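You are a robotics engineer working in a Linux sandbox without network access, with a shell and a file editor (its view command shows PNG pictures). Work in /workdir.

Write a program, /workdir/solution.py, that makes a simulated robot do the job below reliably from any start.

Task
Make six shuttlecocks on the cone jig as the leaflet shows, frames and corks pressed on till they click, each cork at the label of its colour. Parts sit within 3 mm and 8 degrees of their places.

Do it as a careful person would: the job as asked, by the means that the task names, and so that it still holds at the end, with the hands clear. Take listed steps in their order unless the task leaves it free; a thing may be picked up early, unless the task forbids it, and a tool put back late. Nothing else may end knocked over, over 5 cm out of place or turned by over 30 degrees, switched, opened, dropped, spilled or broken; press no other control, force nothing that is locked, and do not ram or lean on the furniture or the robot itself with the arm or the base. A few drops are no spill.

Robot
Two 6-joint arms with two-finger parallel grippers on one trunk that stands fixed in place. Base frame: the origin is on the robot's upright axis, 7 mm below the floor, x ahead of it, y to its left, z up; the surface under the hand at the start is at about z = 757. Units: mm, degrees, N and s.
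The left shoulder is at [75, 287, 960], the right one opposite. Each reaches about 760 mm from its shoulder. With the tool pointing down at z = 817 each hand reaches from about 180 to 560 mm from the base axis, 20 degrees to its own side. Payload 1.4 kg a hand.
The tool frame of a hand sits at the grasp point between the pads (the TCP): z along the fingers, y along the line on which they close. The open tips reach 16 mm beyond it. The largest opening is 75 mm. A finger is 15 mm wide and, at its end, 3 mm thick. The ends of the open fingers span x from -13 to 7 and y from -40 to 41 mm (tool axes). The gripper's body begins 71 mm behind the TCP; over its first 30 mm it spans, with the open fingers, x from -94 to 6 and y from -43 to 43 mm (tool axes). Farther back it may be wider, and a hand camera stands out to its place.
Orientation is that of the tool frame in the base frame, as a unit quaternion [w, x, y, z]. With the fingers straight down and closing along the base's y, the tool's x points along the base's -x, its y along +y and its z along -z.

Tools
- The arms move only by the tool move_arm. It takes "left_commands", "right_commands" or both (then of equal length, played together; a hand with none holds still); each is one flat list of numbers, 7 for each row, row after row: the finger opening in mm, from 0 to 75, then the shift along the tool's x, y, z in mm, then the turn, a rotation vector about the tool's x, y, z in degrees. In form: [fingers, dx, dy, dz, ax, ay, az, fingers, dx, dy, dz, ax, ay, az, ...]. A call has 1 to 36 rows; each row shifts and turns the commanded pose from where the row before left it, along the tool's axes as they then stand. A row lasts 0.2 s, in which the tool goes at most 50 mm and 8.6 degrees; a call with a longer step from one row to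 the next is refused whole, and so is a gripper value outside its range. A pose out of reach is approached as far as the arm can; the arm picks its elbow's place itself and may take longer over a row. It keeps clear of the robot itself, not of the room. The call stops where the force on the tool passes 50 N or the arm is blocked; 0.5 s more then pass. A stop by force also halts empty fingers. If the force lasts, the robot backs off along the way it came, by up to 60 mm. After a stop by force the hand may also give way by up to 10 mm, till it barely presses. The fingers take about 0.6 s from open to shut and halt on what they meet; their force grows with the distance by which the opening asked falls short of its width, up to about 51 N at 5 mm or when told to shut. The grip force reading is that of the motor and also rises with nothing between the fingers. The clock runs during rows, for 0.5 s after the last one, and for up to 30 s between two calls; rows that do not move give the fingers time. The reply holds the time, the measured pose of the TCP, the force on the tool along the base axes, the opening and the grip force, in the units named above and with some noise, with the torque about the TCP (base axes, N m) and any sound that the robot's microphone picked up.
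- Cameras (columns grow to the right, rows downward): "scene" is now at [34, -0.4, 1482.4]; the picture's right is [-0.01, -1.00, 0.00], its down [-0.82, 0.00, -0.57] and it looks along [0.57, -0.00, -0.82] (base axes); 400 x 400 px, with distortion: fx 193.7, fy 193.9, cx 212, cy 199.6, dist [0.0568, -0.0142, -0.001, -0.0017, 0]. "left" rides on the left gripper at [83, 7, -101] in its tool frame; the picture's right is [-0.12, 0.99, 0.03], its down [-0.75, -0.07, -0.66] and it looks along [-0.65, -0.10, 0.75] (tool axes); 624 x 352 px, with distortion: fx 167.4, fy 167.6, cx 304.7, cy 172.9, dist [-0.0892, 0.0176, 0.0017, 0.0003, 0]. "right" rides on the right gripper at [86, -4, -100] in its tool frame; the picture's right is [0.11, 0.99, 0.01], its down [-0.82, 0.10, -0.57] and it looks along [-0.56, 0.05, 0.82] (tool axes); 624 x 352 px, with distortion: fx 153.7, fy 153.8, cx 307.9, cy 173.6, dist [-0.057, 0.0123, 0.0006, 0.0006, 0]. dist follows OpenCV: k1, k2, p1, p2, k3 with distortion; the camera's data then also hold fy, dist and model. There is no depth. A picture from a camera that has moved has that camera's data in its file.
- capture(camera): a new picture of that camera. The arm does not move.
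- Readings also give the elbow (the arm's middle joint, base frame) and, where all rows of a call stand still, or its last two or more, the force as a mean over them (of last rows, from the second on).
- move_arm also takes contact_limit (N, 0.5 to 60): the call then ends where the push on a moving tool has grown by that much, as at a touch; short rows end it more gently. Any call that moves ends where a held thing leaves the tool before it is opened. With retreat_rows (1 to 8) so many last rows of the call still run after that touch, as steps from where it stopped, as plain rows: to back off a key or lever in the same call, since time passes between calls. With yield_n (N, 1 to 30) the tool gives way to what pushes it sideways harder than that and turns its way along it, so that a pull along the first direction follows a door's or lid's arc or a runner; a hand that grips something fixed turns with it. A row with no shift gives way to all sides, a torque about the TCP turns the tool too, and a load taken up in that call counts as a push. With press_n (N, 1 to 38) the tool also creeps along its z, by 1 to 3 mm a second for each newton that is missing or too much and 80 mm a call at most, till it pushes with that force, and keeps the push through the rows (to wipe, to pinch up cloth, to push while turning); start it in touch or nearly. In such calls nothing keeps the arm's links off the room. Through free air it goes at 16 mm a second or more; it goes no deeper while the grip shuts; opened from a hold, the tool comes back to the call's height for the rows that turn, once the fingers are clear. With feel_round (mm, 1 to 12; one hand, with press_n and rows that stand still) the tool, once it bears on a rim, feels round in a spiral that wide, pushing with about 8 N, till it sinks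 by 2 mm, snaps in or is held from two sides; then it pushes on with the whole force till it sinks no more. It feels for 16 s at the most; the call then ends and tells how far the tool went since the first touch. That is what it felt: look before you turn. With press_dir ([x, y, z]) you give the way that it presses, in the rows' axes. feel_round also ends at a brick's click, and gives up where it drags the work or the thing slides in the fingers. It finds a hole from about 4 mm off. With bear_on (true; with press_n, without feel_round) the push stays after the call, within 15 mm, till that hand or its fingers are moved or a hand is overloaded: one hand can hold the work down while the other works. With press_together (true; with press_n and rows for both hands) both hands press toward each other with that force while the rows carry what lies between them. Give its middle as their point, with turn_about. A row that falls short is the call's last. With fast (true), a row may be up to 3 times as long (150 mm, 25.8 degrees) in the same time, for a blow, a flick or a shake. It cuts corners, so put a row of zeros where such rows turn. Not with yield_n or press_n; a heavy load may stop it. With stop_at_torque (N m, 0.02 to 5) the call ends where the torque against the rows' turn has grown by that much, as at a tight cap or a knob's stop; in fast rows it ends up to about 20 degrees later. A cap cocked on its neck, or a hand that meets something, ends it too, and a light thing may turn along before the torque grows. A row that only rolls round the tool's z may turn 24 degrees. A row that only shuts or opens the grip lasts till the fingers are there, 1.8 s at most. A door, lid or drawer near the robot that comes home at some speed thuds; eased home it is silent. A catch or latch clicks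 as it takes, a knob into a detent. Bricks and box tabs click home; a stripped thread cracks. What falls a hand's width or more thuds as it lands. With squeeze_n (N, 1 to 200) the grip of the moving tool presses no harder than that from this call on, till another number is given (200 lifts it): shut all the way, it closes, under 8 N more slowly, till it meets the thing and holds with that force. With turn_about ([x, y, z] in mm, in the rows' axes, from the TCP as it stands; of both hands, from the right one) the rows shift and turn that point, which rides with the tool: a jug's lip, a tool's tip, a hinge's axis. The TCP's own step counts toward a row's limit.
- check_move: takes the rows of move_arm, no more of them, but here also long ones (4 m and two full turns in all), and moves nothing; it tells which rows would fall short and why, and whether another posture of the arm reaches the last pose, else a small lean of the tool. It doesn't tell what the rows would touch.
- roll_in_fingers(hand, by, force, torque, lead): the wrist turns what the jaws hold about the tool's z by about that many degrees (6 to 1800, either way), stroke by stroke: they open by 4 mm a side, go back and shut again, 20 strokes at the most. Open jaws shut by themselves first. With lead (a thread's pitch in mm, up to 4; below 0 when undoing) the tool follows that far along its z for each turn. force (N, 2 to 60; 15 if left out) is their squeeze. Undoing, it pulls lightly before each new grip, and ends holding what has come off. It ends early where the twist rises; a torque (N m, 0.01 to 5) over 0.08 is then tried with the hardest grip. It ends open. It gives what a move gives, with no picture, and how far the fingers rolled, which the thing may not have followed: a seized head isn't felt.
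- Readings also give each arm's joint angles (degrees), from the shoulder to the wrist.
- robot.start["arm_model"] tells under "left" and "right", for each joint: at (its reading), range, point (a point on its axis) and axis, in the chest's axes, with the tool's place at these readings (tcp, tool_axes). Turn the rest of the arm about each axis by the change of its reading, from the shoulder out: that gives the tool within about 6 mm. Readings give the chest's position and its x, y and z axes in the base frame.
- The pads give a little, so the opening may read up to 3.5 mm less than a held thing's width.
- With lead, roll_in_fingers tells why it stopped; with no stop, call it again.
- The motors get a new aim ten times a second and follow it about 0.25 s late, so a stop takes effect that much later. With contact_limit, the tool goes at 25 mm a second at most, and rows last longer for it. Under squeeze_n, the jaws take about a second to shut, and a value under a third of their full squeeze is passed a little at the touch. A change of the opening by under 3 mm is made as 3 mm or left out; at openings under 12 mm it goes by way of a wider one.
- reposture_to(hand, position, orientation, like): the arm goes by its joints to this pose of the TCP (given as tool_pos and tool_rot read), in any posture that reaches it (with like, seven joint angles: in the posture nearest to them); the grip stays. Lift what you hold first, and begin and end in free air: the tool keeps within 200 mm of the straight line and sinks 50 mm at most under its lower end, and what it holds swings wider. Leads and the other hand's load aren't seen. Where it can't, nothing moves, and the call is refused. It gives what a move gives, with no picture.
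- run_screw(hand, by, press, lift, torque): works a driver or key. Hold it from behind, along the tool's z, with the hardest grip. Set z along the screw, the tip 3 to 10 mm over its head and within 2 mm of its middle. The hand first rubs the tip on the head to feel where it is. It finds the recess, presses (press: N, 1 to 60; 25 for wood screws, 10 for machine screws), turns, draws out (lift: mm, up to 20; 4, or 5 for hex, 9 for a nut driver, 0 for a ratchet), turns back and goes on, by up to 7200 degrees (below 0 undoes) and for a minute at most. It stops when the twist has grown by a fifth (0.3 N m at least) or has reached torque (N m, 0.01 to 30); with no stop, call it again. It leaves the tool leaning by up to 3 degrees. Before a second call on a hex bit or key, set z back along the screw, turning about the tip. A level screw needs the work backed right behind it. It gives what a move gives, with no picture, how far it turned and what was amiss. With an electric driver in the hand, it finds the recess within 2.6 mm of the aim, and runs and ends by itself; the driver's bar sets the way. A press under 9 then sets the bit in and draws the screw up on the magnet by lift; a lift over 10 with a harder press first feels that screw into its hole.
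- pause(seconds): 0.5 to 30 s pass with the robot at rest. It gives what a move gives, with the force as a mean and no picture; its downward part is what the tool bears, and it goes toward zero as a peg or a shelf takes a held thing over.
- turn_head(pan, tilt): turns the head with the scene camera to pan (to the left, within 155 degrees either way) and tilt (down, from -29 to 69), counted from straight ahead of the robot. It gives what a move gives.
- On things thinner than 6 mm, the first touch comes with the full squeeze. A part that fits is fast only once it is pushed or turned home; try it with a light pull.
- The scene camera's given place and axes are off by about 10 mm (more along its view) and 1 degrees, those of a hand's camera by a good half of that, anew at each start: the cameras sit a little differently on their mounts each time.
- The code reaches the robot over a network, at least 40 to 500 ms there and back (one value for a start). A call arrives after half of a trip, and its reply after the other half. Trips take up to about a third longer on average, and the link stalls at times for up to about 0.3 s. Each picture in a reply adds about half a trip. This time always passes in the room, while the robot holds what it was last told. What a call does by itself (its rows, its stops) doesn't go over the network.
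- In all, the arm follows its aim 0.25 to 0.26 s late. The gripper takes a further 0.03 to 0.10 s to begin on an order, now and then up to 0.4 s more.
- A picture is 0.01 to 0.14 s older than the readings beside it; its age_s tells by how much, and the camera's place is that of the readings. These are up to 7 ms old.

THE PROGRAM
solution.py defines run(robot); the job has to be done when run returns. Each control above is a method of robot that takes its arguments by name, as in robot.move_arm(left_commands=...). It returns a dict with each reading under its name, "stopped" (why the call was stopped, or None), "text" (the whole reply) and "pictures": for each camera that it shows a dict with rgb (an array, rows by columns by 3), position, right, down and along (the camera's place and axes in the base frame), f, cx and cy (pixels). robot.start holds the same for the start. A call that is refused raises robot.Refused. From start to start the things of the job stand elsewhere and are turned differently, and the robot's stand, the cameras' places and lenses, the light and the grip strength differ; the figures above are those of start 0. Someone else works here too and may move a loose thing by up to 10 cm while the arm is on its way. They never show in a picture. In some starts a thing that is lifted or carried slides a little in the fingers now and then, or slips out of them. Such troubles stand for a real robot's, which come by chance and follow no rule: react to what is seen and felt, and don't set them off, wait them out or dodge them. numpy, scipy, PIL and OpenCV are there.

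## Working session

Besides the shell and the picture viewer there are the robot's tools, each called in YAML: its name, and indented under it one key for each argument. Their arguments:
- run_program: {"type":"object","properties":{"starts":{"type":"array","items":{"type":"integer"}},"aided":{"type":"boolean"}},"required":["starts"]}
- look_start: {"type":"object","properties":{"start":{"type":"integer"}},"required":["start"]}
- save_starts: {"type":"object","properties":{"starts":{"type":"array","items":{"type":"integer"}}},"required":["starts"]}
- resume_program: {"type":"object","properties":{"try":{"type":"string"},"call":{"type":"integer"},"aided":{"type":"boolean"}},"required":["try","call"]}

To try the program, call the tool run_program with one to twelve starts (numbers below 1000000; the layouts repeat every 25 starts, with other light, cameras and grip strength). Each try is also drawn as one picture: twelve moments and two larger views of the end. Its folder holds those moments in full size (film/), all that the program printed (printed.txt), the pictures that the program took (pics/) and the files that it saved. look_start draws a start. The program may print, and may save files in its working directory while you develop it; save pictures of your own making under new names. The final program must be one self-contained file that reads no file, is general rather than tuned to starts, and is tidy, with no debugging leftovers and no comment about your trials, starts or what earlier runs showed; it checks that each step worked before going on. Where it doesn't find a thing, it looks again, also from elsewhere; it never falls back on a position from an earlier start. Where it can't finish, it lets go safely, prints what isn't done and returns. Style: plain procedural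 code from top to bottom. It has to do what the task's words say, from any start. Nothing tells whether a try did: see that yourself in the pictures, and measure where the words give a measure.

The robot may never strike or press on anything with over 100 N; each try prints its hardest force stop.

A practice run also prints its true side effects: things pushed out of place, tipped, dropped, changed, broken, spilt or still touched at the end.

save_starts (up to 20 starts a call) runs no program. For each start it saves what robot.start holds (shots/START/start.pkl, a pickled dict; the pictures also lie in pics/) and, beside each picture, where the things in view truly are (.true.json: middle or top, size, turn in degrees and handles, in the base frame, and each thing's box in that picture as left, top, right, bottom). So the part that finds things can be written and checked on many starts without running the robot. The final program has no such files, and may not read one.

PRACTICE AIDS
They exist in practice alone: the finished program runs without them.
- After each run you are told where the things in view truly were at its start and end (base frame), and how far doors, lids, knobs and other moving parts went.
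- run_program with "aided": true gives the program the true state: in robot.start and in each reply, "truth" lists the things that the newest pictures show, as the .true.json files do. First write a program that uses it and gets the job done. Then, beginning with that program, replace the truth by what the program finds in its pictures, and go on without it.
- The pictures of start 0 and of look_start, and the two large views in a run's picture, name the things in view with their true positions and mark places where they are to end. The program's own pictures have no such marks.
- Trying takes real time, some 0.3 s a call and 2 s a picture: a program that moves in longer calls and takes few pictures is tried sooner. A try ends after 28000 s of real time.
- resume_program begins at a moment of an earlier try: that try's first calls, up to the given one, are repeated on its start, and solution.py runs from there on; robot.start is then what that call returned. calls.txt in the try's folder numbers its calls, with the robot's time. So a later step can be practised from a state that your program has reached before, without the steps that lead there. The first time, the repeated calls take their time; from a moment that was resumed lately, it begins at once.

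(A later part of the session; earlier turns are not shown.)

View /workdir/v/a.png

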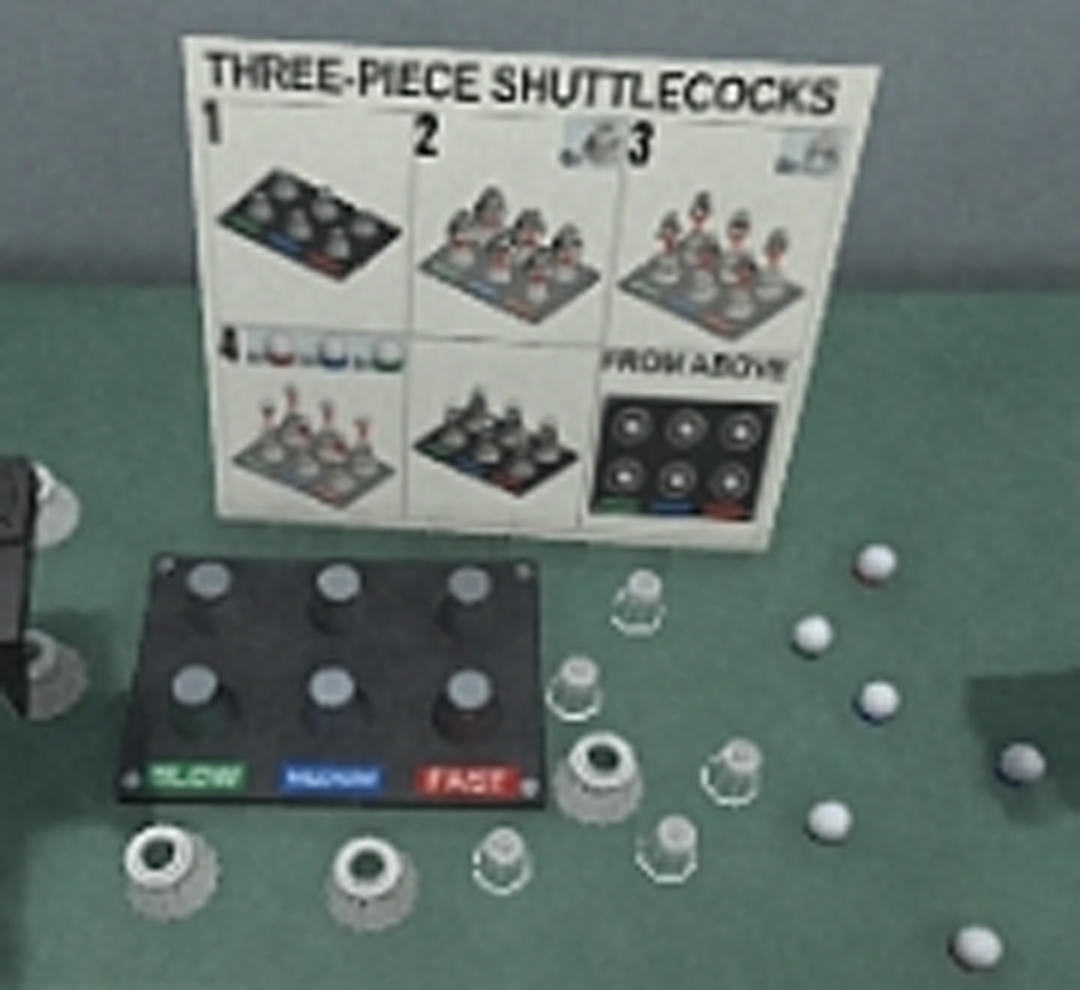

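```bash
cd /workdir; cat > base.py <<'E'
import numpy as np, cv2, pickle, time
from scipy.spatial.transform import Rotation as Rot

AX = {'left': np.array([60., 300.]), 'right': np.array([60., -300.])}
def quatR(q): return Rot.from_quat([q[1], q[2], q[3], q[0]]).as_matrix()
def toolR(yaw, tilt):
    return Rot.from_euler('z', yaw, degrees=True).as_matrix() @ Rot.from_euler('y', 180 - tilt, degrees=True).as_matrix()
def radial(h, p):
    d = np.asarray(p)[:2] - AX[h]
    return np.degrees(np.arctan2(d[1], d[0]))
class S: pass
LOG = []
def note(tag, r):
    S.r = r
    d = dict(r); d['tag'] = tag; d['cmd'] = {h: (S.p[h].copy(), S.R[h].copy()) for h in S.p}
    LOG.append(d)
    return r
def init(robot):
    S.robot = robot; r = robot.start
    S.p = {h: np.array(r[h + '_tool_pos']) for h in AX}
    S.R = {h: quatR(r[h + '_tool_rot']) for h in AX}
    S.g = {h: 75. for h in AX}
    note('start', r)
def rows_to(h, p, R, g, step=45., ang=8.):
    p0, R0 = S.p[h], S.R[h]
    p = np.array(p, float)
    rv = Rot.from_matrix(R0.T @ R).as_rotvec(degrees=True)
    n = int(max(1, np.ceil(np.linalg.norm(p - p0) / step), np.ceil(np.linalg.norm(rv) / ang)))
    rows = []
    for i in range(n):
        Ri = R0 @ Rot.from_rotvec(rv * i / n, degrees=True).as_matrix()
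        rows += [float(g), *map(float, Ri.T @ (p - p0) / n), *map(float, rv / n)]
    S.p[h], S.R[h], S.g[h] = p, R, g
    return rows
def go(h, p=None, R=None, g=None, step=45., hold=0, tag='', **kw):
    p = S.p[h] if p is None else p; R = S.R[h] if R is None else R; g = S.g[h] if g is None else g
    rows = rows_to(h, p, R, g, step) + [float(g), 0, 0, 0, 0, 0, 0] * hold
    t = time.time()
    r = note(tag, S.robot.move_arm(**{h + '_commands': rows}, **kw))
    e = np.array(r[h + '_tool_pos']) - S.p[h]
    er = Rot.from_matrix(quatR(r[h + '_tool_rot']) @ S.R[h].T).as_rotvec(degrees=True)
    print(len(LOG) - 1, tag, h, 't', r['t'], 'pos', r[h + '_tool_pos'], 'err', e.round(1), er.round(1), 'F', r[h + '_contact_force'], 'op', r[h + '_opening'], r[h + '_grasp_force'], r['stopped'], list(r['pictures']), round(time.time() - t, 1))
    return r
def cap(c, tag=''):
    return note(tag, S.robot.capture(camera=c))
def dump():
    pickle.dump(LOG, open('log.pkl', 'wb'))
E
cat > e1.py <<'E'
def run(robot):
    init(robot)
    print(dir(robot))
    h='left'
    r=go(h,[330,230,990]); print(r['text']); print(r.keys())
    r=go(h)
    r=go(h,hold=3); print(r['text'])
    r=cap('left'); print(r['text'], r.keys())
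    r=go(h,[480,60,960],toolR(-25,60),tag='leaf')
    r=go(h,[570,20,960],toolR(-15,80),tag='leaf')
    r=go(h,[570,20,1040],toolR(-15,85),tag='leaf')
    r=go(h,[440,140,900],toolR(-25,0),tag='jig')
    r=go(h,[440,140,850],toolR(-25,0),tag='jig')
    r=go(h,[310,159,880],toolR(-25,0),tag='crown')
    r=go(h,[310,159,835],toolR(-25,0),tag='crown')
    r=go(h,[370,131,835],toolR(-25,0),tag='crown')
    r=go(h,[300,300,950],toolR(0,0),tag='')
    h='right'
    r=go(h,[360,-249,900],toolR(10,0),tag='frame')
    r=go(h,[360,-249,835],toolR(10,0),tag='frame')
    r=go(h,[400,-242,835],toolR(10,0),tag='frame')
    r=go(h,[440,-236,845],toolR(10,35),tag='frame')
    r=go(h,[400,-309,850],toolR(0,35),tag='cork')
    r=go(h,[400,-309,825],toolR(0,35),tag='cork')
    r=go(h,[400,-309,950],toolR(0,0),tag='')
    print(robot.check_move(right_commands=[75,-300,0,0,0,0,0]))
    r=robot.pause(seconds=0.5); print(r)
    r=robot.turn_head(pan=0,tilt=58); print(r['text'],list(r['pictures']))
    dump()
E
cat base.py e1.py > solution.py
```

```text
(no output)
```

run_program:
  starts: [1]
  aided: true

```text
start 1: the program ran to its end; ended at 32 s after 23 calls; force stops 0; side effects: none; picture: runs/004_start1/film.png
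truly, at the start (base frame, mm): feather crown middle [300.0, 345.0, 779.0], turned 119.0 degrees; feather crown middle [477.0, 264.0, 779.0], turned 166.0 degrees; feather crown middle [292.0, 19.0, 779.0], turned 93.0 degrees; feather crown middle [310.0, 159.0, 779.0], turned -140.0 degrees; feather crown middle [642.0, 282.0, 779.0], turned 90.0 degrees; feather crown middle [363.0, -150.0, 779.0], turned -139.0 degrees; nylon frame middle [302.0, -74.0, 779.0], turned 78.0 degrees; green-striped cork middle [475.0, -333.0, 770.0], turned -84.0 degrees; nylon frame middle [304.0, -193.0, 779.0], turned -144.0 degrees; green-striped cork middle [318.0, -309.0, 770.0], turned 26.0 degrees; nylon frame middle [360.0, -249.0, 779.0], turned 80.0 degrees; blue-striped cork middle [413.0, -369.0, 770.0], turned -174.0 degrees; nylon frame middle [594.0, 376.0, 779.0], turned 82.0 degrees; blue-striped cork middle [354.0, -456.0, 770.0], turned -18.0 degrees; nylon frame middle [438.0, -144.0, 779.0], turned 6.0 degrees; red-striped cork middle [540.0, -399.0, 770.0], turned -39.0 degrees
truly, at the end (base frame, mm): feather crown middle [300.0, 345.0, 779.0], turned 119.0 degrees; feather crown middle [477.0, 264.0, 779.0], turned 166.0 degrees; feather crown middle [292.0, 19.0, 779.0], turned 93.0 degrees; feather crown middle [310.0, 159.0, 779.0], turned -140.0 degrees; feather crown middle [642.0, 282.0, 779.0], turned 90.0 degrees; feather crown middle [363.0, -150.0, 779.0], turned -139.0 degrees; nylon frame middle [302.0, -74.0, 779.0], turned 78.0 degrees; green-striped cork middle [475.0, -333.0, 770.0], turned -84.0 degrees; nylon frame middle [304.0, -193.0, 779.0], turned -144.0 degrees; green-striped cork middle [318.0, -309.0, 770.0], turned 26.0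 degrees; nylon frame middle [360.0, -249.0, 779.0], turned 80.0 degrees; blue-striped cork middle [413.0, -369.0, 770.0], turned -174.0 degrees; nylon frame middle [594.0, 376.0, 779.0], turned 82.0 degrees; blue-striped cork middle [354.0, -456.0, 770.0], turned -18.0 degrees; nylon frame middle [438.0, -144.0, 779.0], turned 6.0 degrees; red-striped cork middle [540.0, -399.0, 770.0], turned -39.0 degrees
, 'foot_top_z': [758.0, 800.0]}, {'name': 'feather crown', 'centre': [642.0, 282.0, 779.0], 'size': [66.0, 66.0, 42.0], 'yaw': 90.0, 'tilt': 0, 'foot_top_z': [758.0, 800.0]}, {'name': 'feather crown', 'centre': [363.0, -150.0, 779.0], 'size': [66.0, 66.0, 42.0], 'yaw': -139.0, 'tilt': 0, 'foot_top_z': [758.0, 800.0]}, {'name': 'nylon frame', 'centre': [302.0, -74.0, 779.0], 'size': [41.0, 41.0, 42.0], 'yaw': 78.0, 'tilt': 0, 'foot_top_z': [758.0, 800.0]}, {'name': 'green-striped cork', 'centre': [475.0, -333.0, 770.0], 'size': [27.0, 27.0, 24.0], 'yaw': -84.0, 'tilt': 0, 'foot_top_z': [758.0, 782.0]}, {'name': 'nylon frame', 'centre': [304.0, -193.0, 779.0], 'size': [41.0, 41.0, 42.0], 'yaw': -144.0, 'tilt': 0, 'foot_top_z': [758.0, 800.0]}, {'name': 'green-striped cork', 'centre': [318.0, -309.0, 770.0], 'size': [27.0, 27.0, 24.0], 'yaw': 26.0, 'tilt': 0, 'foot_top_z': [758.0, 782.0]}, {'name': 'nylon frame', 'centre': [360.0, -249.0, 779.0], 'size': [41.0, 41.0, 42.0], 'yaw': 80.0, 'tilt': 0, 'foot_top_z': [758.0, 800.0]}, {'name': 'blue-striped cork', 'centre': [413.0, -369.0, 770.0], 'size': [27.0, 27.0, 24.0], 'yaw': -174.0, 'tilt': 0, 'foot_top_z': [758.0, 782.0]}, {'name': 'nylon frame', 'centre': [594.0, 376.0, 779.0], 'size': [41.0, 41.0, 42.0], 'yaw': 82.0, 'tilt': 0, 'foot_top_z': [758.0, 800.0]}, {'name': 'blue-striped cork', 'centre': [354.0, -456.0, 770.0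], 'size': [27.0, 27.0, 24.0], 'yaw': -18.0, 'tilt': 0, 'foot_top_z': [758.0, 782.0]}, {'name': 'nylon frame', 'centre': [438.0, -144.0, 779.0], 'size': [41.0, 41.0, 42.0], 'yaw': 6.0, 'tilt': 0, 'foot_top_z': [758.0, 800.0]}, {'name': 'red-striped cork', 'centre': [540.0, -399.0, 770.0], 'size': [27.0, 27.0, 24.0], 'yaw': -39.0, 'tilt': 0, 'foot_top_z': [758.0, 782.0]}], 'pictures': {}}
t: 31.7
left_tool_pos: [301.6, 300.2, 949.4]
left_tool_rot: [0.001, -0.002, 1.0, 0.002]
left_contact_force: [1.5, -0.1, -0.7]
left_moment: [0.04, -0.01, 0.08]
left_opening: 75.0
left_grasp_force: 0.0
left_joint angles: [0.0, 3.3, 0.0, 108.1, 68.4, 90.2, 0.2]
left_elbow: [95.0, 300.0, 1224.0]
right_tool_pos: [398.5, -309.5, 951.1]
right_tool_rot: [0.003, 0.0, 1.0, 0.002]
right_contact_force: [-2.3, -0.6, -1.1]
right_moment: [0.01, -0.01, 0.0]
right_opening: 75.0
right_grasp_force: 0.1
right_joint angles: [-1.5, 24.3, 0.0, 81.5, 73.8, 89.7, -1.6]
right_elbow: [189.1, -303.1, 1201.1]
chest position: [-0.0, 0.1, 960.1]
chest axes: [[1.0, 0.0, 0.0], [0.0, 1.0, 0.0], [0.0, 0.0, 1.0]]
head pan, tilt: [0.0, 58.0] []
```

```bash
cd /workdir; ls runs/004_start1 runs/004_start1/pics; cut -c1-420 runs/004_start1/printed.txt | head -120; cat runs/004_start1/calls.txt | cut -c1-200
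```

```text
runs/004_start1:
calls.txt
film
film.png
log.pkl
pics
printed.txt
solution.py

runs/004_start1/pics:
000_left.json
000_left.png
000_right.json
000_right.png
000_scene.json
000_scene.png
004_left.json
004_left.png
['Refused', '__class__', '__copy__', '__deepcopy__', '__delattr__', '__dict__', '__dir__', '__doc__', '__eq__', '__firstlineno__', '__format__', '__ge__', '__getattr__', '__getattribute__', '__getstate__', '__gt__', '__hash__', '__init__', '__init_subclass__', '__le__', '__lt__', '__module__', '__ne__', '__new__', '__reduce__', '__reduce_ex__', '__repr__', '__setattr__', '__sizeof__', '__static_attributes__', '__str_
1  left t 0.9 pos [327.5, 229.5, 990.3] err [-2.5 -0.5  0.3] [ 0.   0.2 -0. ] F [-2.7, -0.3, -0.9] op 75.0 0.1 None [] 0.4
t: 0.9
left_tool_pos: [327.5, 229.5, 990.3]
left_tool_rot: [-0.005, 0.0, 1.0, -0.003]
left_contact_force: [-2.7, -0.3, -0.9]
left_moment: [-0.02, 0.03, 0.03]
left_opening: 75.0
left_grasp_force: 0.1
left_joint angles: [12.6, 10.9, 0.0, 90.4, 79.3, 89.6, 12.6]
left_elbow: [127.9, 285.0, 1219.1]
right_tool_pos: [291.4, -415.1, 990.0]
right_tool_rot: [-0.003, 0.002, 1.0, -0.01]
right_contact_force: [0.2, -1.1, -0.2]
right_moment: [0.0, 0.05, -0.04]
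right_opening: 75.0
right_grasp_force: 0.1
right_joint angles: [-22.0, 5.7, 0.0, 96.4, 77.8, 91.2, -21.8]
right_elbow: [103.0, -317.1, 1223.0]
left joints allow a turn about the tool's z of: [140.0, -110.0]
chest position: [-0.0, 0.1, 960.1]
chest axes: [[1.0, 0.0, 0.0], [0.0, 1.0, 0.0], [0.0, 0.0, 1.0]]
head pan, tilt: [-3.5, 63.4]
dict_keys(['stopped', 'text', 't', 'left_tool_pos', 'left_tool_rot', 'left_contact_force', 'left_moment', 'left_opening', 'left_grasp_force', 'left_joint angles', 'left_elbow', 'right_tool_pos', 'right_tool_rot', 'right_contact_force', 'right_moment', 'right_opening', 'right_grasp_force', 'right_joint angles', 'right_elbow', "left joints allow a turn about the tool's z of", 'chest position', 'chest axes', 'head pan, 
2  left t 1.9 pos [327.4, 229.5, 990.3] err [-2.6 -0.5  0.3] [ 0.   0.2 -0. ] F [-2.6, -0.3, -0.6] op 75.0 0.0 None [] 0.4
3  left t 3.5 pos [327.4, 229.5, 990.3] err [-2.6 -0.5  0.3] [ 0.   0.2 -0. ] F [-1.9, 0.3, -1.0] op 75.0 0.2 None [] 0.5
t: 3.5
left_tool_pos: [327.4, 229.5, 990.3]
left_tool_rot: [-0.005, 0.0, 1.0, -0.003]
left_contact_force: [-1.9, 0.3, -1.0]
left_mean force: [-1.9, -0.04, -0.75]
left_moment: [-0.03, 0.0, 0.03]
left_opening: 75.0
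left_grasp_force: 0.2
left_joint angles: [12.6, 10.8, 0.0, 90.5, 79.3, 89.6, 12.6]
left_elbow: [127.9, 285.0, 1219.1]
right_tool_pos: [291.4, -415.1, 990.0]
right_tool_rot: [-0.003, 0.002, 1.0, -0.01]
right_contact_force: [0.3, -0.3, 0.0]
right_mean force: [-0.1, 0.31, -0.02]
right_moment: [0.0, -0.01, 0.0]
right_opening: 75.0
right_grasp_force: 0.2
right_joint angles: [-22.0, 5.7, 0.0, 96.4, 77.8, 91.2, -21.8]
right_elbow: [103.0, -317.1, 1223.0]
left joints allow a turn about the tool's z of: [140.0, -110.0]
chest position: [-0.0, 0.1, 960.1]
chest axes: [[1.0, 0.0, 0.0], [0.0, 1.0, 0.0], [0.0, 0.0, 1.0]]
head pan, tilt: [-3.5, 63.4]
taken dict_keys(['stopped', 'text', 'taken', 'truth', 'pictures'])
5 leaf left t 6.5 pos [480.1, 59.6, 962.8] err [ 0.1 -0.4  2.8] [-0.3  0.1 -0. ] F [-3.6, 2.6, 0.8] op 75.0 0.1 None [] 1.0
6 leaf left t 7.9 pos [568.4, 22.5, 959.4] err [-1.6  2.5 -0.6] [-0.2  0.3 -0.1] F [-4.0, 3.7, 1.1] op 75.0 0.0 None [] 0.7
7 leaf left t 9.1 pos [572.8, 21.2, 1035.5] err [ 2.8  1.2 -4.5] [-0.3  0.3  0. ] F [4.0, -3.1, -2.1] op 75.0 0.1 None [] 0.4
8 jig left t 12.0 pos [440.6, 139.1, 902.1] err [ 0.6 -0.9  2.1] [ 0.2 -0.3 -0.1] F [-2.0, -0.5, 0.1] op 75.0 0.2 None [] 1.1
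9 jig left t 13.3 pos [439.5, 139.9, 853.3] err [-0.5 -0.1  3.3] [ 0.3 -0.4  0.2] F [-1.6, 0.5, 0.3] op 75.0 0.0 None [] 0.6
10 crown left t 14.8 pos [312.0, 158.9, 875.8] err [ 2.  -0.1 -4.2] [ 0.4  0.1 -0.1] F [3.6, -0.6, 1.4] op 75.0 0.0 None [] 0.6
11 crown left t 15.8 pos [310.8, 156.9, 835.8] err [ 0.8 -2.1  0.8] [ 0.3 -0.2 -0.1] F [0.1, 0.2, 2.2] op 75.0 0.0 None [] 0.4
12 crown left t 17.0 pos [369.3, 130.1, 835.7] err [-0.7 -0.9  0.7] [ 0.2 -0.2  0.2] F [-6.5, 3.6, 0.5] op 75.0 0.1 None [] 0.5
13  left t 18.8 pos [301.2, 300.2, 949.6] err [ 1.2  0.2 -0.4] [ 0.1 -0.1  0.2] F [3.4, -0.5, -0.6] op 75.0 0.0 None [] 0.7
14 frame right t 20.6 pos [359.3, -250.9, 900.5] err [-0.7 -1.9  0.5] [-0.1  0.2 -0.2] F [-6.1, -0.1, -1.6] op 75.0 0.1 None [] 0.9
15 frame right t 21.9 pos [362.2, -249.5, 837.5] err [ 2.2 -0.5  2.5] [ 0.  -0.1 -0.1] F [1.5, 0.6, 1.4] op 75.0 0.0 None [] 0.5
16 frame right t 22.8 pos [401.6, -243.3, 836.6] err [ 1.6 -1.3  1.6] [ 0.  -0.2 -0.1] F [-6.1, -0.2, -0.7] op 75.0 0.1 None [] 0.4
17 frame right t 24.7 pos [440.0, -235.7, 844.0] err [ 0.   0.3 -1. ] [-0.   0.2 -0.1] F [1.4, -1.1, 0.8] op 75.0 0.1 None [] 0.7
18 cork right t 25.9 pos [399.8, -308.2, 850.1] err [-0.2  0.8  0.1] [-0.4 -0.2 -0.4] F [3.7, 1.1, -0.7] op 75.0 0.3 None [] 0.6
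19 cork right t 26.9 pos [398.5, -308.1, 827.3] err [-1.5  0.9  2.3] [-0.4 -0.2 -0.2] F [0.5, 1.1, 1.6] op 75.0 0.1 None [] 0.4
20  right t 28.7 pos [398.0, -309.5, 951.0] err [-2.  -0.5  1. ] [ 0.3 -0.3  0. ] F [-4.8, -0.7, -1.7] op 75.0 0.1 None [] 0.7
{'stopped': None, 'text': 'right hand would fall short: row 1 (row 1: joint 4 at its end (1 is at the shoulder); short by 221.0 mm and 0.0 degrees; no clear posture reaches the last pose from here)', 'right hand would fall short': 'row 1 (row 1: joint 4 at its end (1 is at the shoulder); short by 221.0 mm and 0.0 degrees; no clear posture reaches the last pose from here)', 'truth': [{'name': 'feather crown', 'centre'
{'stopped': None, 'text': 't: 30.3\nleft_tool_pos: [301.6, 300.2, 949.4]\nleft_tool_rot: [0.001, -0.002, 1.0, 0.002]\nleft_contact_force: [0.0, -0.2, 0.0]\nleft_mean force: [0.62, -0.14, -0.41]\nleft_moment: [0.02, -0.03, -0.01]\nleft_opening: 75.0\nleft_grasp_force: 0.1\nleft_joint angles: [0.0, 3.3, 0.0, 108.1, 68.4, 90.2, 0.2]\nleft_elbow: [95.0, 300.0, 1224.0]\nright_tool_pos: [398.5, -309.5, 951.1]\nright_tool_r
t: 31.7
left_tool_pos: [301.6, 300.2, 949.4]
left_tool_rot: [0.001, -0.002, 1.0, 0.002]
left_contact_force: [1.5, -0.1, -0.7]
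left_moment: [0.04, -0.01, 0.08]
left_opening: 75.0
left_grasp_force: 0.0
left_joint angles: [0.0, 3.3, 0.0, 108.1, 68.4, 90.2, 0.2]
left_elbow: [95.0, 300.0, 1224.0]
right_tool_pos: [398.5, -309.5, 951.1]
right_tool_rot: [0.003, 0.0, 1.0, 0.002]
right_contact_force: [-2.3, -0.6, -1.1]
right_moment: [0.01, -0.01, 0.0]
right_opening: 75.0
right_grasp_force: 0.1
right_joint angles: [-1.5, 24.3, 0.0, 81.5, 73.8, 89.7, -1.6]
right_elbow: [189.1, -303.1, 1201.1]
chest position: [-0.0, 0.1, 960.1]
chest axes: [[1.0, 0.0, 0.0], [0.0, 1.0, 0.0], [0.0, 0.0, 1.0]]
head pan, tilt: [0.0, 58.0] []
1 0.9 s move_arm
2 1.9 s move_arm
3 3.5 s move_arm
4 3.8 s capture
5 6.5 s move_arm
6 7.9 s move_arm
7 9.1 s move_arm
8 12.0 s move_arm
9 13.3 s move_arm
10 14.8 s move_arm
11 15.8 s move_arm
12 17.0 s move_arm
13 18.8 s move_arm
14 20.6 s move_arm
15 21.9 s move_arm
16 22.8 s move_arm
17 24.7 s move_arm
18 25.9 s move_arm
19 26.9 s move_arm
20 28.7 s move_arm
21 29.0 s check_move
22 30.3 s pause
23 31.7 s turn_head
```

View /workdir/runs/004_start1/film.png

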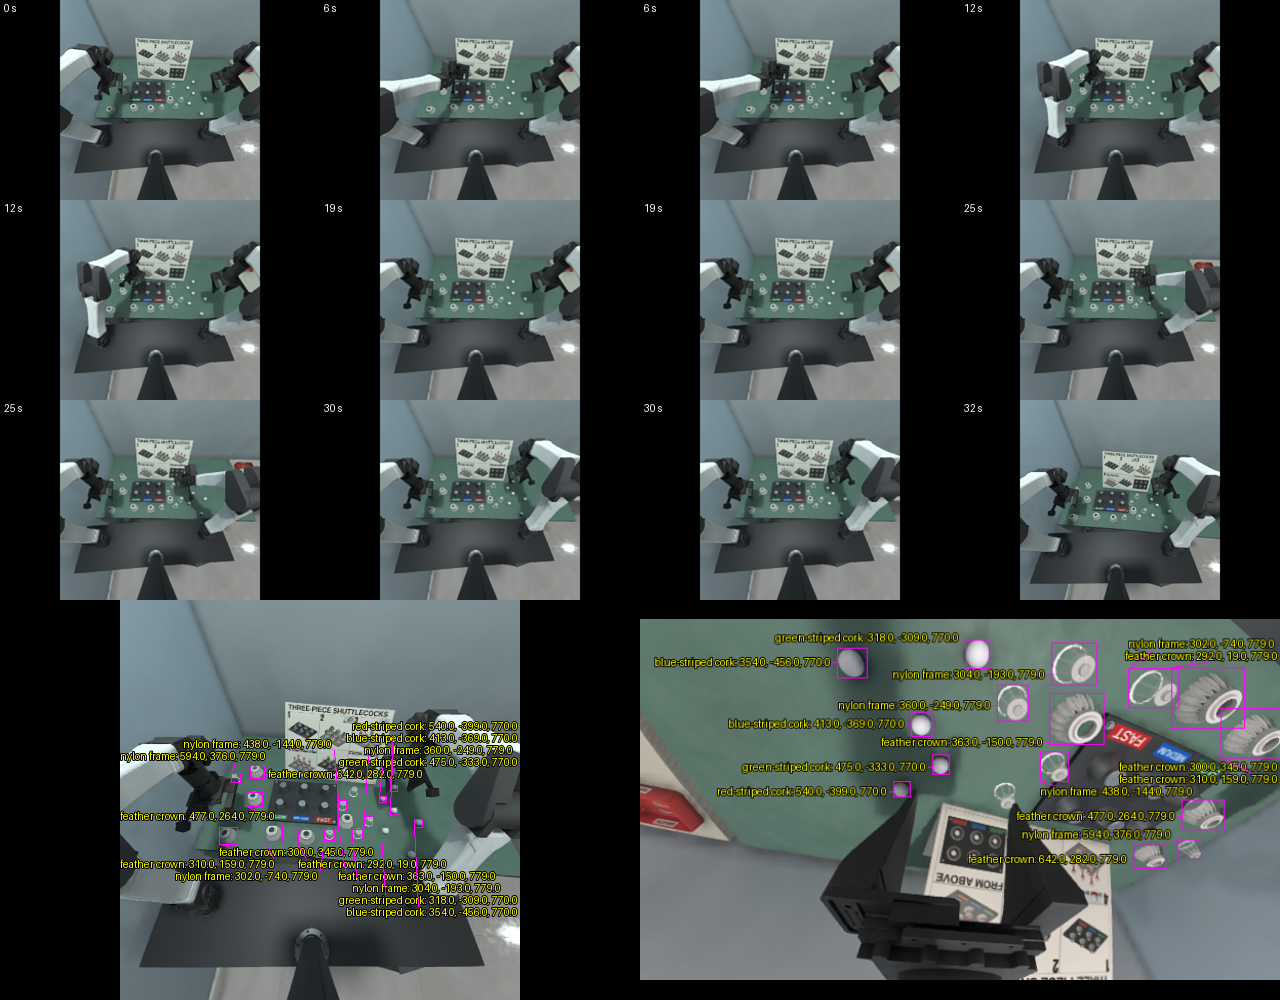

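```bash
cd /workdir; python3 - <<'E'
s=open('base.py').read()
s=s.replace("""def cap(c, tag=''):
    return note(tag, S.robot.capture(camera=c))""","""def cap(c, tag=''):
    r = dict(S.r); r.update(S.robot.capture(camera=c))
    return note(tag, r)
def gc(h, *a, **k):
    go(h, *a, **k)
    return cap(h, k.get('tag', ''))""")
open('base.py','w').write(s)
E
cat > e1.py <<'E'
def run(robot):
    init(robot)
    h='left'
    r=gc(h,[480,60,960],toolR(-25,60),tag='leaf')
    r=gc(h,[570,0,940],toolR(-15,85),tag='leaf')
    cap('scene')
    r=gc(h,[570,-60,1040],toolR(-25,85),tag='leaf')
    r=gc(h,[440,140,900],toolR(-25,0),tag='jig')
    r=gc(h,[440,140,850],toolR(-25,0),tag='jig')
    r=gc(h,[500,112,860],toolR(-25,20),tag='jig')
    r=gc(h,[310,159,880],toolR(-25,0),tag='crown')
    r=gc(h,[310,159,835],toolR(-25,0),tag='crown')
    r=gc(h,[370,131,835],toolR(-25,0),tag='crown')
    r=gc(h,[370,131,850],toolR(-25,35),tag='crown')
    r=go(h,[300,300,950],toolR(0,0),tag='')
    h='right'
    r=gc(h,[360,-249,900],toolR(10,0),tag='frame')
    r=gc(h,[360,-249,835],toolR(10,0),tag='frame')
    r=gc(h,[430,-237,835],toolR(10,0),tag='frame')
    r=gc(h,[440,-236,845],toolR(10,35),tag='frame')
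    r=gc(h,[400,-309,850],toolR(0,35),tag='cork')
    r=gc(h,[400,-309,815],toolR(0,35),tag='cork')
    r=go(h,[400,-309,950],toolR(0,0),tag='')
    r=gc(h,[600,-380,930],toolR(70,40),tag='side')
    dump()
E
cat base.py e1.py > solution.py
cat > mont.py <<'E'
import sys,cv2,glob,numpy as np
def mont(files,out='v/a.png',sc=1.0,cols=2,crop=None):
    ims=[]
    for f in files:
        im=cv2.imread(f)
        if 'scene' not in f: im=im[::-1,::-1]
        else: im=cv2.resize(im[60:286],(624,352),interpolation=cv2.INTER_CUBIC)
        if crop: im=im[crop[1]:crop[3],crop[0]:crop[2]]
        im=cv2.resize(im,None,fx=sc,fy=sc,interpolation=cv2.INTER_CUBIC)
        cv2.putText(im,f.split('/')[-1][:-4],(3,14),0,0.5,(0,255,255),1)
        ims.append(im)
    while len(ims)%cols: ims.append(ims[0]*0)
    cv2.imwrite(out,np.vstack([np.hstack(ims[i:i+cols]) for i in range(0,len(ims),cols)]))
if __name__=='__main__':
    run=sys.argv[1]; sc=float(sys.argv[2]); cols=int(sys.argv[3]); sel=sys.argv[4]
    crop=list(map(int,sys.argv[5].split(','))) if len(sys.argv)>5 else None
    fs=sorted(glob.glob(f'runs/{run}*/pics/*.png'),key=lambda f:int(f.split('/')[-1].split('_')[0]))
    num=lambda f:int(f.split('/')[-1].split('_')[0])
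    out=[]
    for part in sel.split(','):
        a,b=(part.split('-')*2)[:2] if '-' not in part else part.split('-')
        out+=[f for f in fs if int(a)<=num(f)<=int(b)]
    mont(out,sc=sc,cols=cols,crop=crop)
E
```

```text
(no output)
```

run_program:
  starts: [1]
  aided: true

```text
start 1: the program ran to its end; ended at 39 s after 37 calls; force stops 0; side effects: none; picture: runs/005_start1/film.png
truly, at the start (base frame, mm): feather crown middle [300.0, 345.0, 779.0], turned 119.0 degrees; feather crown middle [477.0, 264.0, 779.0], turned 166.0 degrees; feather crown middle [292.0, 19.0, 779.0], turned 93.0 degrees; feather crown middle [310.0, 159.0, 779.0], turned -140.0 degrees; feather crown middle [642.0, 282.0, 779.0], turned 90.0 degrees; feather crown middle [363.0, -150.0, 779.0], turned -139.0 degrees; nylon frame middle [302.0, -74.0, 779.0], turned 78.0 degrees; green-striped cork middle [475.0, -333.0, 770.0], turned -84.0 degrees; nylon frame middle [304.0, -193.0, 779.0], turned -144.0 degrees; green-striped cork middle [318.0, -309.0, 770.0], turned 26.0 degrees; nylon frame middle [360.0, -249.0, 779.0], turned 80.0 degrees; blue-striped cork middle [413.0, -369.0, 770.0], turned -174.0 degrees; nylon frame middle [594.0, 376.0, 779.0], turned 82.0 degrees; blue-striped cork middle [354.0, -456.0, 770.0], turned -18.0 degrees; nylon frame middle [438.0, -144.0, 779.0], turned 6.0 degrees; red-striped cork middle [540.0, -399.0, 770.0], turned -39.0 degrees
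truly, at the end (base frame, mm): feather crown middle [300.0, 345.0, 779.0], turned 119.0 degrees; feather crown middle [477.0, 264.0, 779.0], turned 166.0 degrees; feather crown middle [292.0, 19.0, 779.0], turned 93.0 degrees; feather crown middle [310.0, 159.0, 779.0], turned -140.0 degrees; feather crown middle [642.0, 282.0, 779.0], turned 90.0 degrees; feather crown middle [363.0, -150.0, 779.0], turned -139.0 degrees; nylon frame middle [302.0, -74.0, 779.0], turned 78.0 degrees; green-striped cork middle [475.0, -333.0, 770.0], turned -84.0 degrees; nylon frame middle [304.0, -193.0, 779.0], turned -144.0 degrees; green-striped cork middle [318.0, -309.0, 770.0], turned 26.0 degrees; nylon frame middle [360.0, -249.0, 779.0], turned 80.0 degrees; blue-striped cork middle [413.0, -369.0, 770.0], turned -174.0 degrees; nylon frame middle [594.0, 376.0, 779.0], turned 82.0 degrees; blue-striped cork middle [354.0, -456.0, 770.0], turned -18.0 degrees; nylon frame middle [438.0, -144.0, 779.0], turned 6.0 degrees; red-striped cork middle [540.0, -399.0, 770.0], turned -39.0 degrees
1 leaf left t 2.5 pos [478.4, 63.4, 962.0] err [-1.6  3.4  2. ] [-0.2 -0.2  0.1] F [2.2, -1.0, 2.6] op 75.0 0.1 None [] 1.0
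3 leaf left t 4.5 pos [568.4, 1.0, 936.8] err [-1.6  1.  -3.2] [-0.1  0.6 -0.1] F [-5.6, 4.6, 1.0] op 75.0 0.2 None [] 0.7
6 leaf left t 6.7 pos [571.0, -56.5, 1031.6] err [ 1.   3.5 -8.4] [0.3 0.4 0.5] F [-3.3, 3.3, -3.4] op 75.0 0.0 None [] 0.6
8 jig left t 10.3 pos [440.0, 138.6, 901.5] err [ 0.  -1.4  1.5] [ 0.3 -0.5  0.3] F [0.9, -0.3, 0.3] op 75.0 0.1 None [] 1.3
10 jig left t 11.9 pos [439.7, 139.7, 852.7] err [-0.3 -0.3  2.7] [ 0.2 -0.6  0.3] F [1.8, -2.3, 1.6] op 75.0 0.2 None [] 0.5
12 jig left t 13.8 pos [500.5, 113.0, 856.5] err [ 0.5  1.  -3.5] [0.4 0.3 0.1] F [-1.5, 0.4, -0.6] op 75.0 0.1 None [] 0.7
14 crown left t 16.0 pos [311.6, 157.9, 879.7] err [ 1.6 -1.1 -0.3] [-0.2 -0.3 -0.3] F [3.4, -1.7, -0.8] op 75.0 0.1 None [] 0.8
16 crown left t 17.4 pos [309.5, 158.8, 835.5] err [-0.5 -0.2  0.5] [-0.2 -0.2 -0.2] F [0.2, 1.0, 1.7] op 75.0 0.0 None [] 0.5
18 crown left t 19.0 pos [368.9, 130.4, 833.7] err [-1.1 -0.6 -1.3] [-0.2 -0.2  0. ] F [-5.1, 3.4, -0.7] op 75.0 0.0 None [] 0.6
20 crown left t 21.3 pos [369.8, 130.8, 848.7] err [-0.2 -0.2 -1.3] [-0.4  0.3 -0.1] F [3.7, -1.4, 0.0] op 75.0 0.1 None [] 0.9
22  left t 23.7 pos [298.9, 298.8, 949.1] err [-1.1 -1.2 -0.9] [-0.   0.   0.3] F [-2.3, -0.6, -3.2] op 75.0 0.1 None [] 0.9
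23 frame right t 25.4 pos [359.0, -249.8, 902.2] err [-1.  -0.8  2.2] [-0.   0.  -0.1] F [-5.8, -1.7, -2.2] op 75.0 0.1 None [] 0.8
25 frame right t 27.0 pos [362.6, -248.5, 838.9] err [2.6 0.5 3.9] [ 0.  -0.2 -0. ] F [-0.1, -0.8, 1.7] op 75.0 0.2 None [] 0.5
27 frame right t 28.7 pos [432.0, -238.2, 837.1] err [ 2.  -1.2  2.1] [ 0.  -0.2 -0.1] F [-8.3, -1.0, -0.9] op 75.0 0.1 None [] 0.6
29 frame right t 31.1 pos [440.5, -235.7, 844.0] err [ 0.5  0.3 -1. ] [0.  0.2 0.2] F [5.7, 0.3, -0.5] op 75.0 0.0 None [] 0.9
31 cork right t 32.7 pos [402.7, -312.3, 850.1] err [ 2.7 -3.3  0.1] [-0.3 -0.3 -0.1] F [5.6, 1.8, -0.5] op 75.0 0.1 None [] 0.6
33 cork right t 34.1 pos [399.4, -311.5, 816.0] err [-0.6 -2.5  1. ] [-0.3 -0.  -0.2] F [-2.9, 1.0, 1.6] op 75.0 0.0 None [] 0.5
35  right t 36.3 pos [399.7, -309.7, 951.4] err [-0.3 -0.7  1.4] [ 0.2 -0.1  0.2] F [-8.9, -0.7, -2.3] op 75.0 0.0 None [] 1.0
36 side right t 38.9 pos [569.2, -368.3, 936.0] err [-30.8  11.7   6. ] [ -4.    4.5 -10.3] F [-0.8, 1.1, 0.2] op 75.0 0.1 None [] 1.2
```

```bash
cd /workdir; python3 mont.py 005 1.5 2 2-13; cp v/a.png v/b.png; python3 mont.py 005 1.5 2 15-21,26-34
```

```text
(no output)
```

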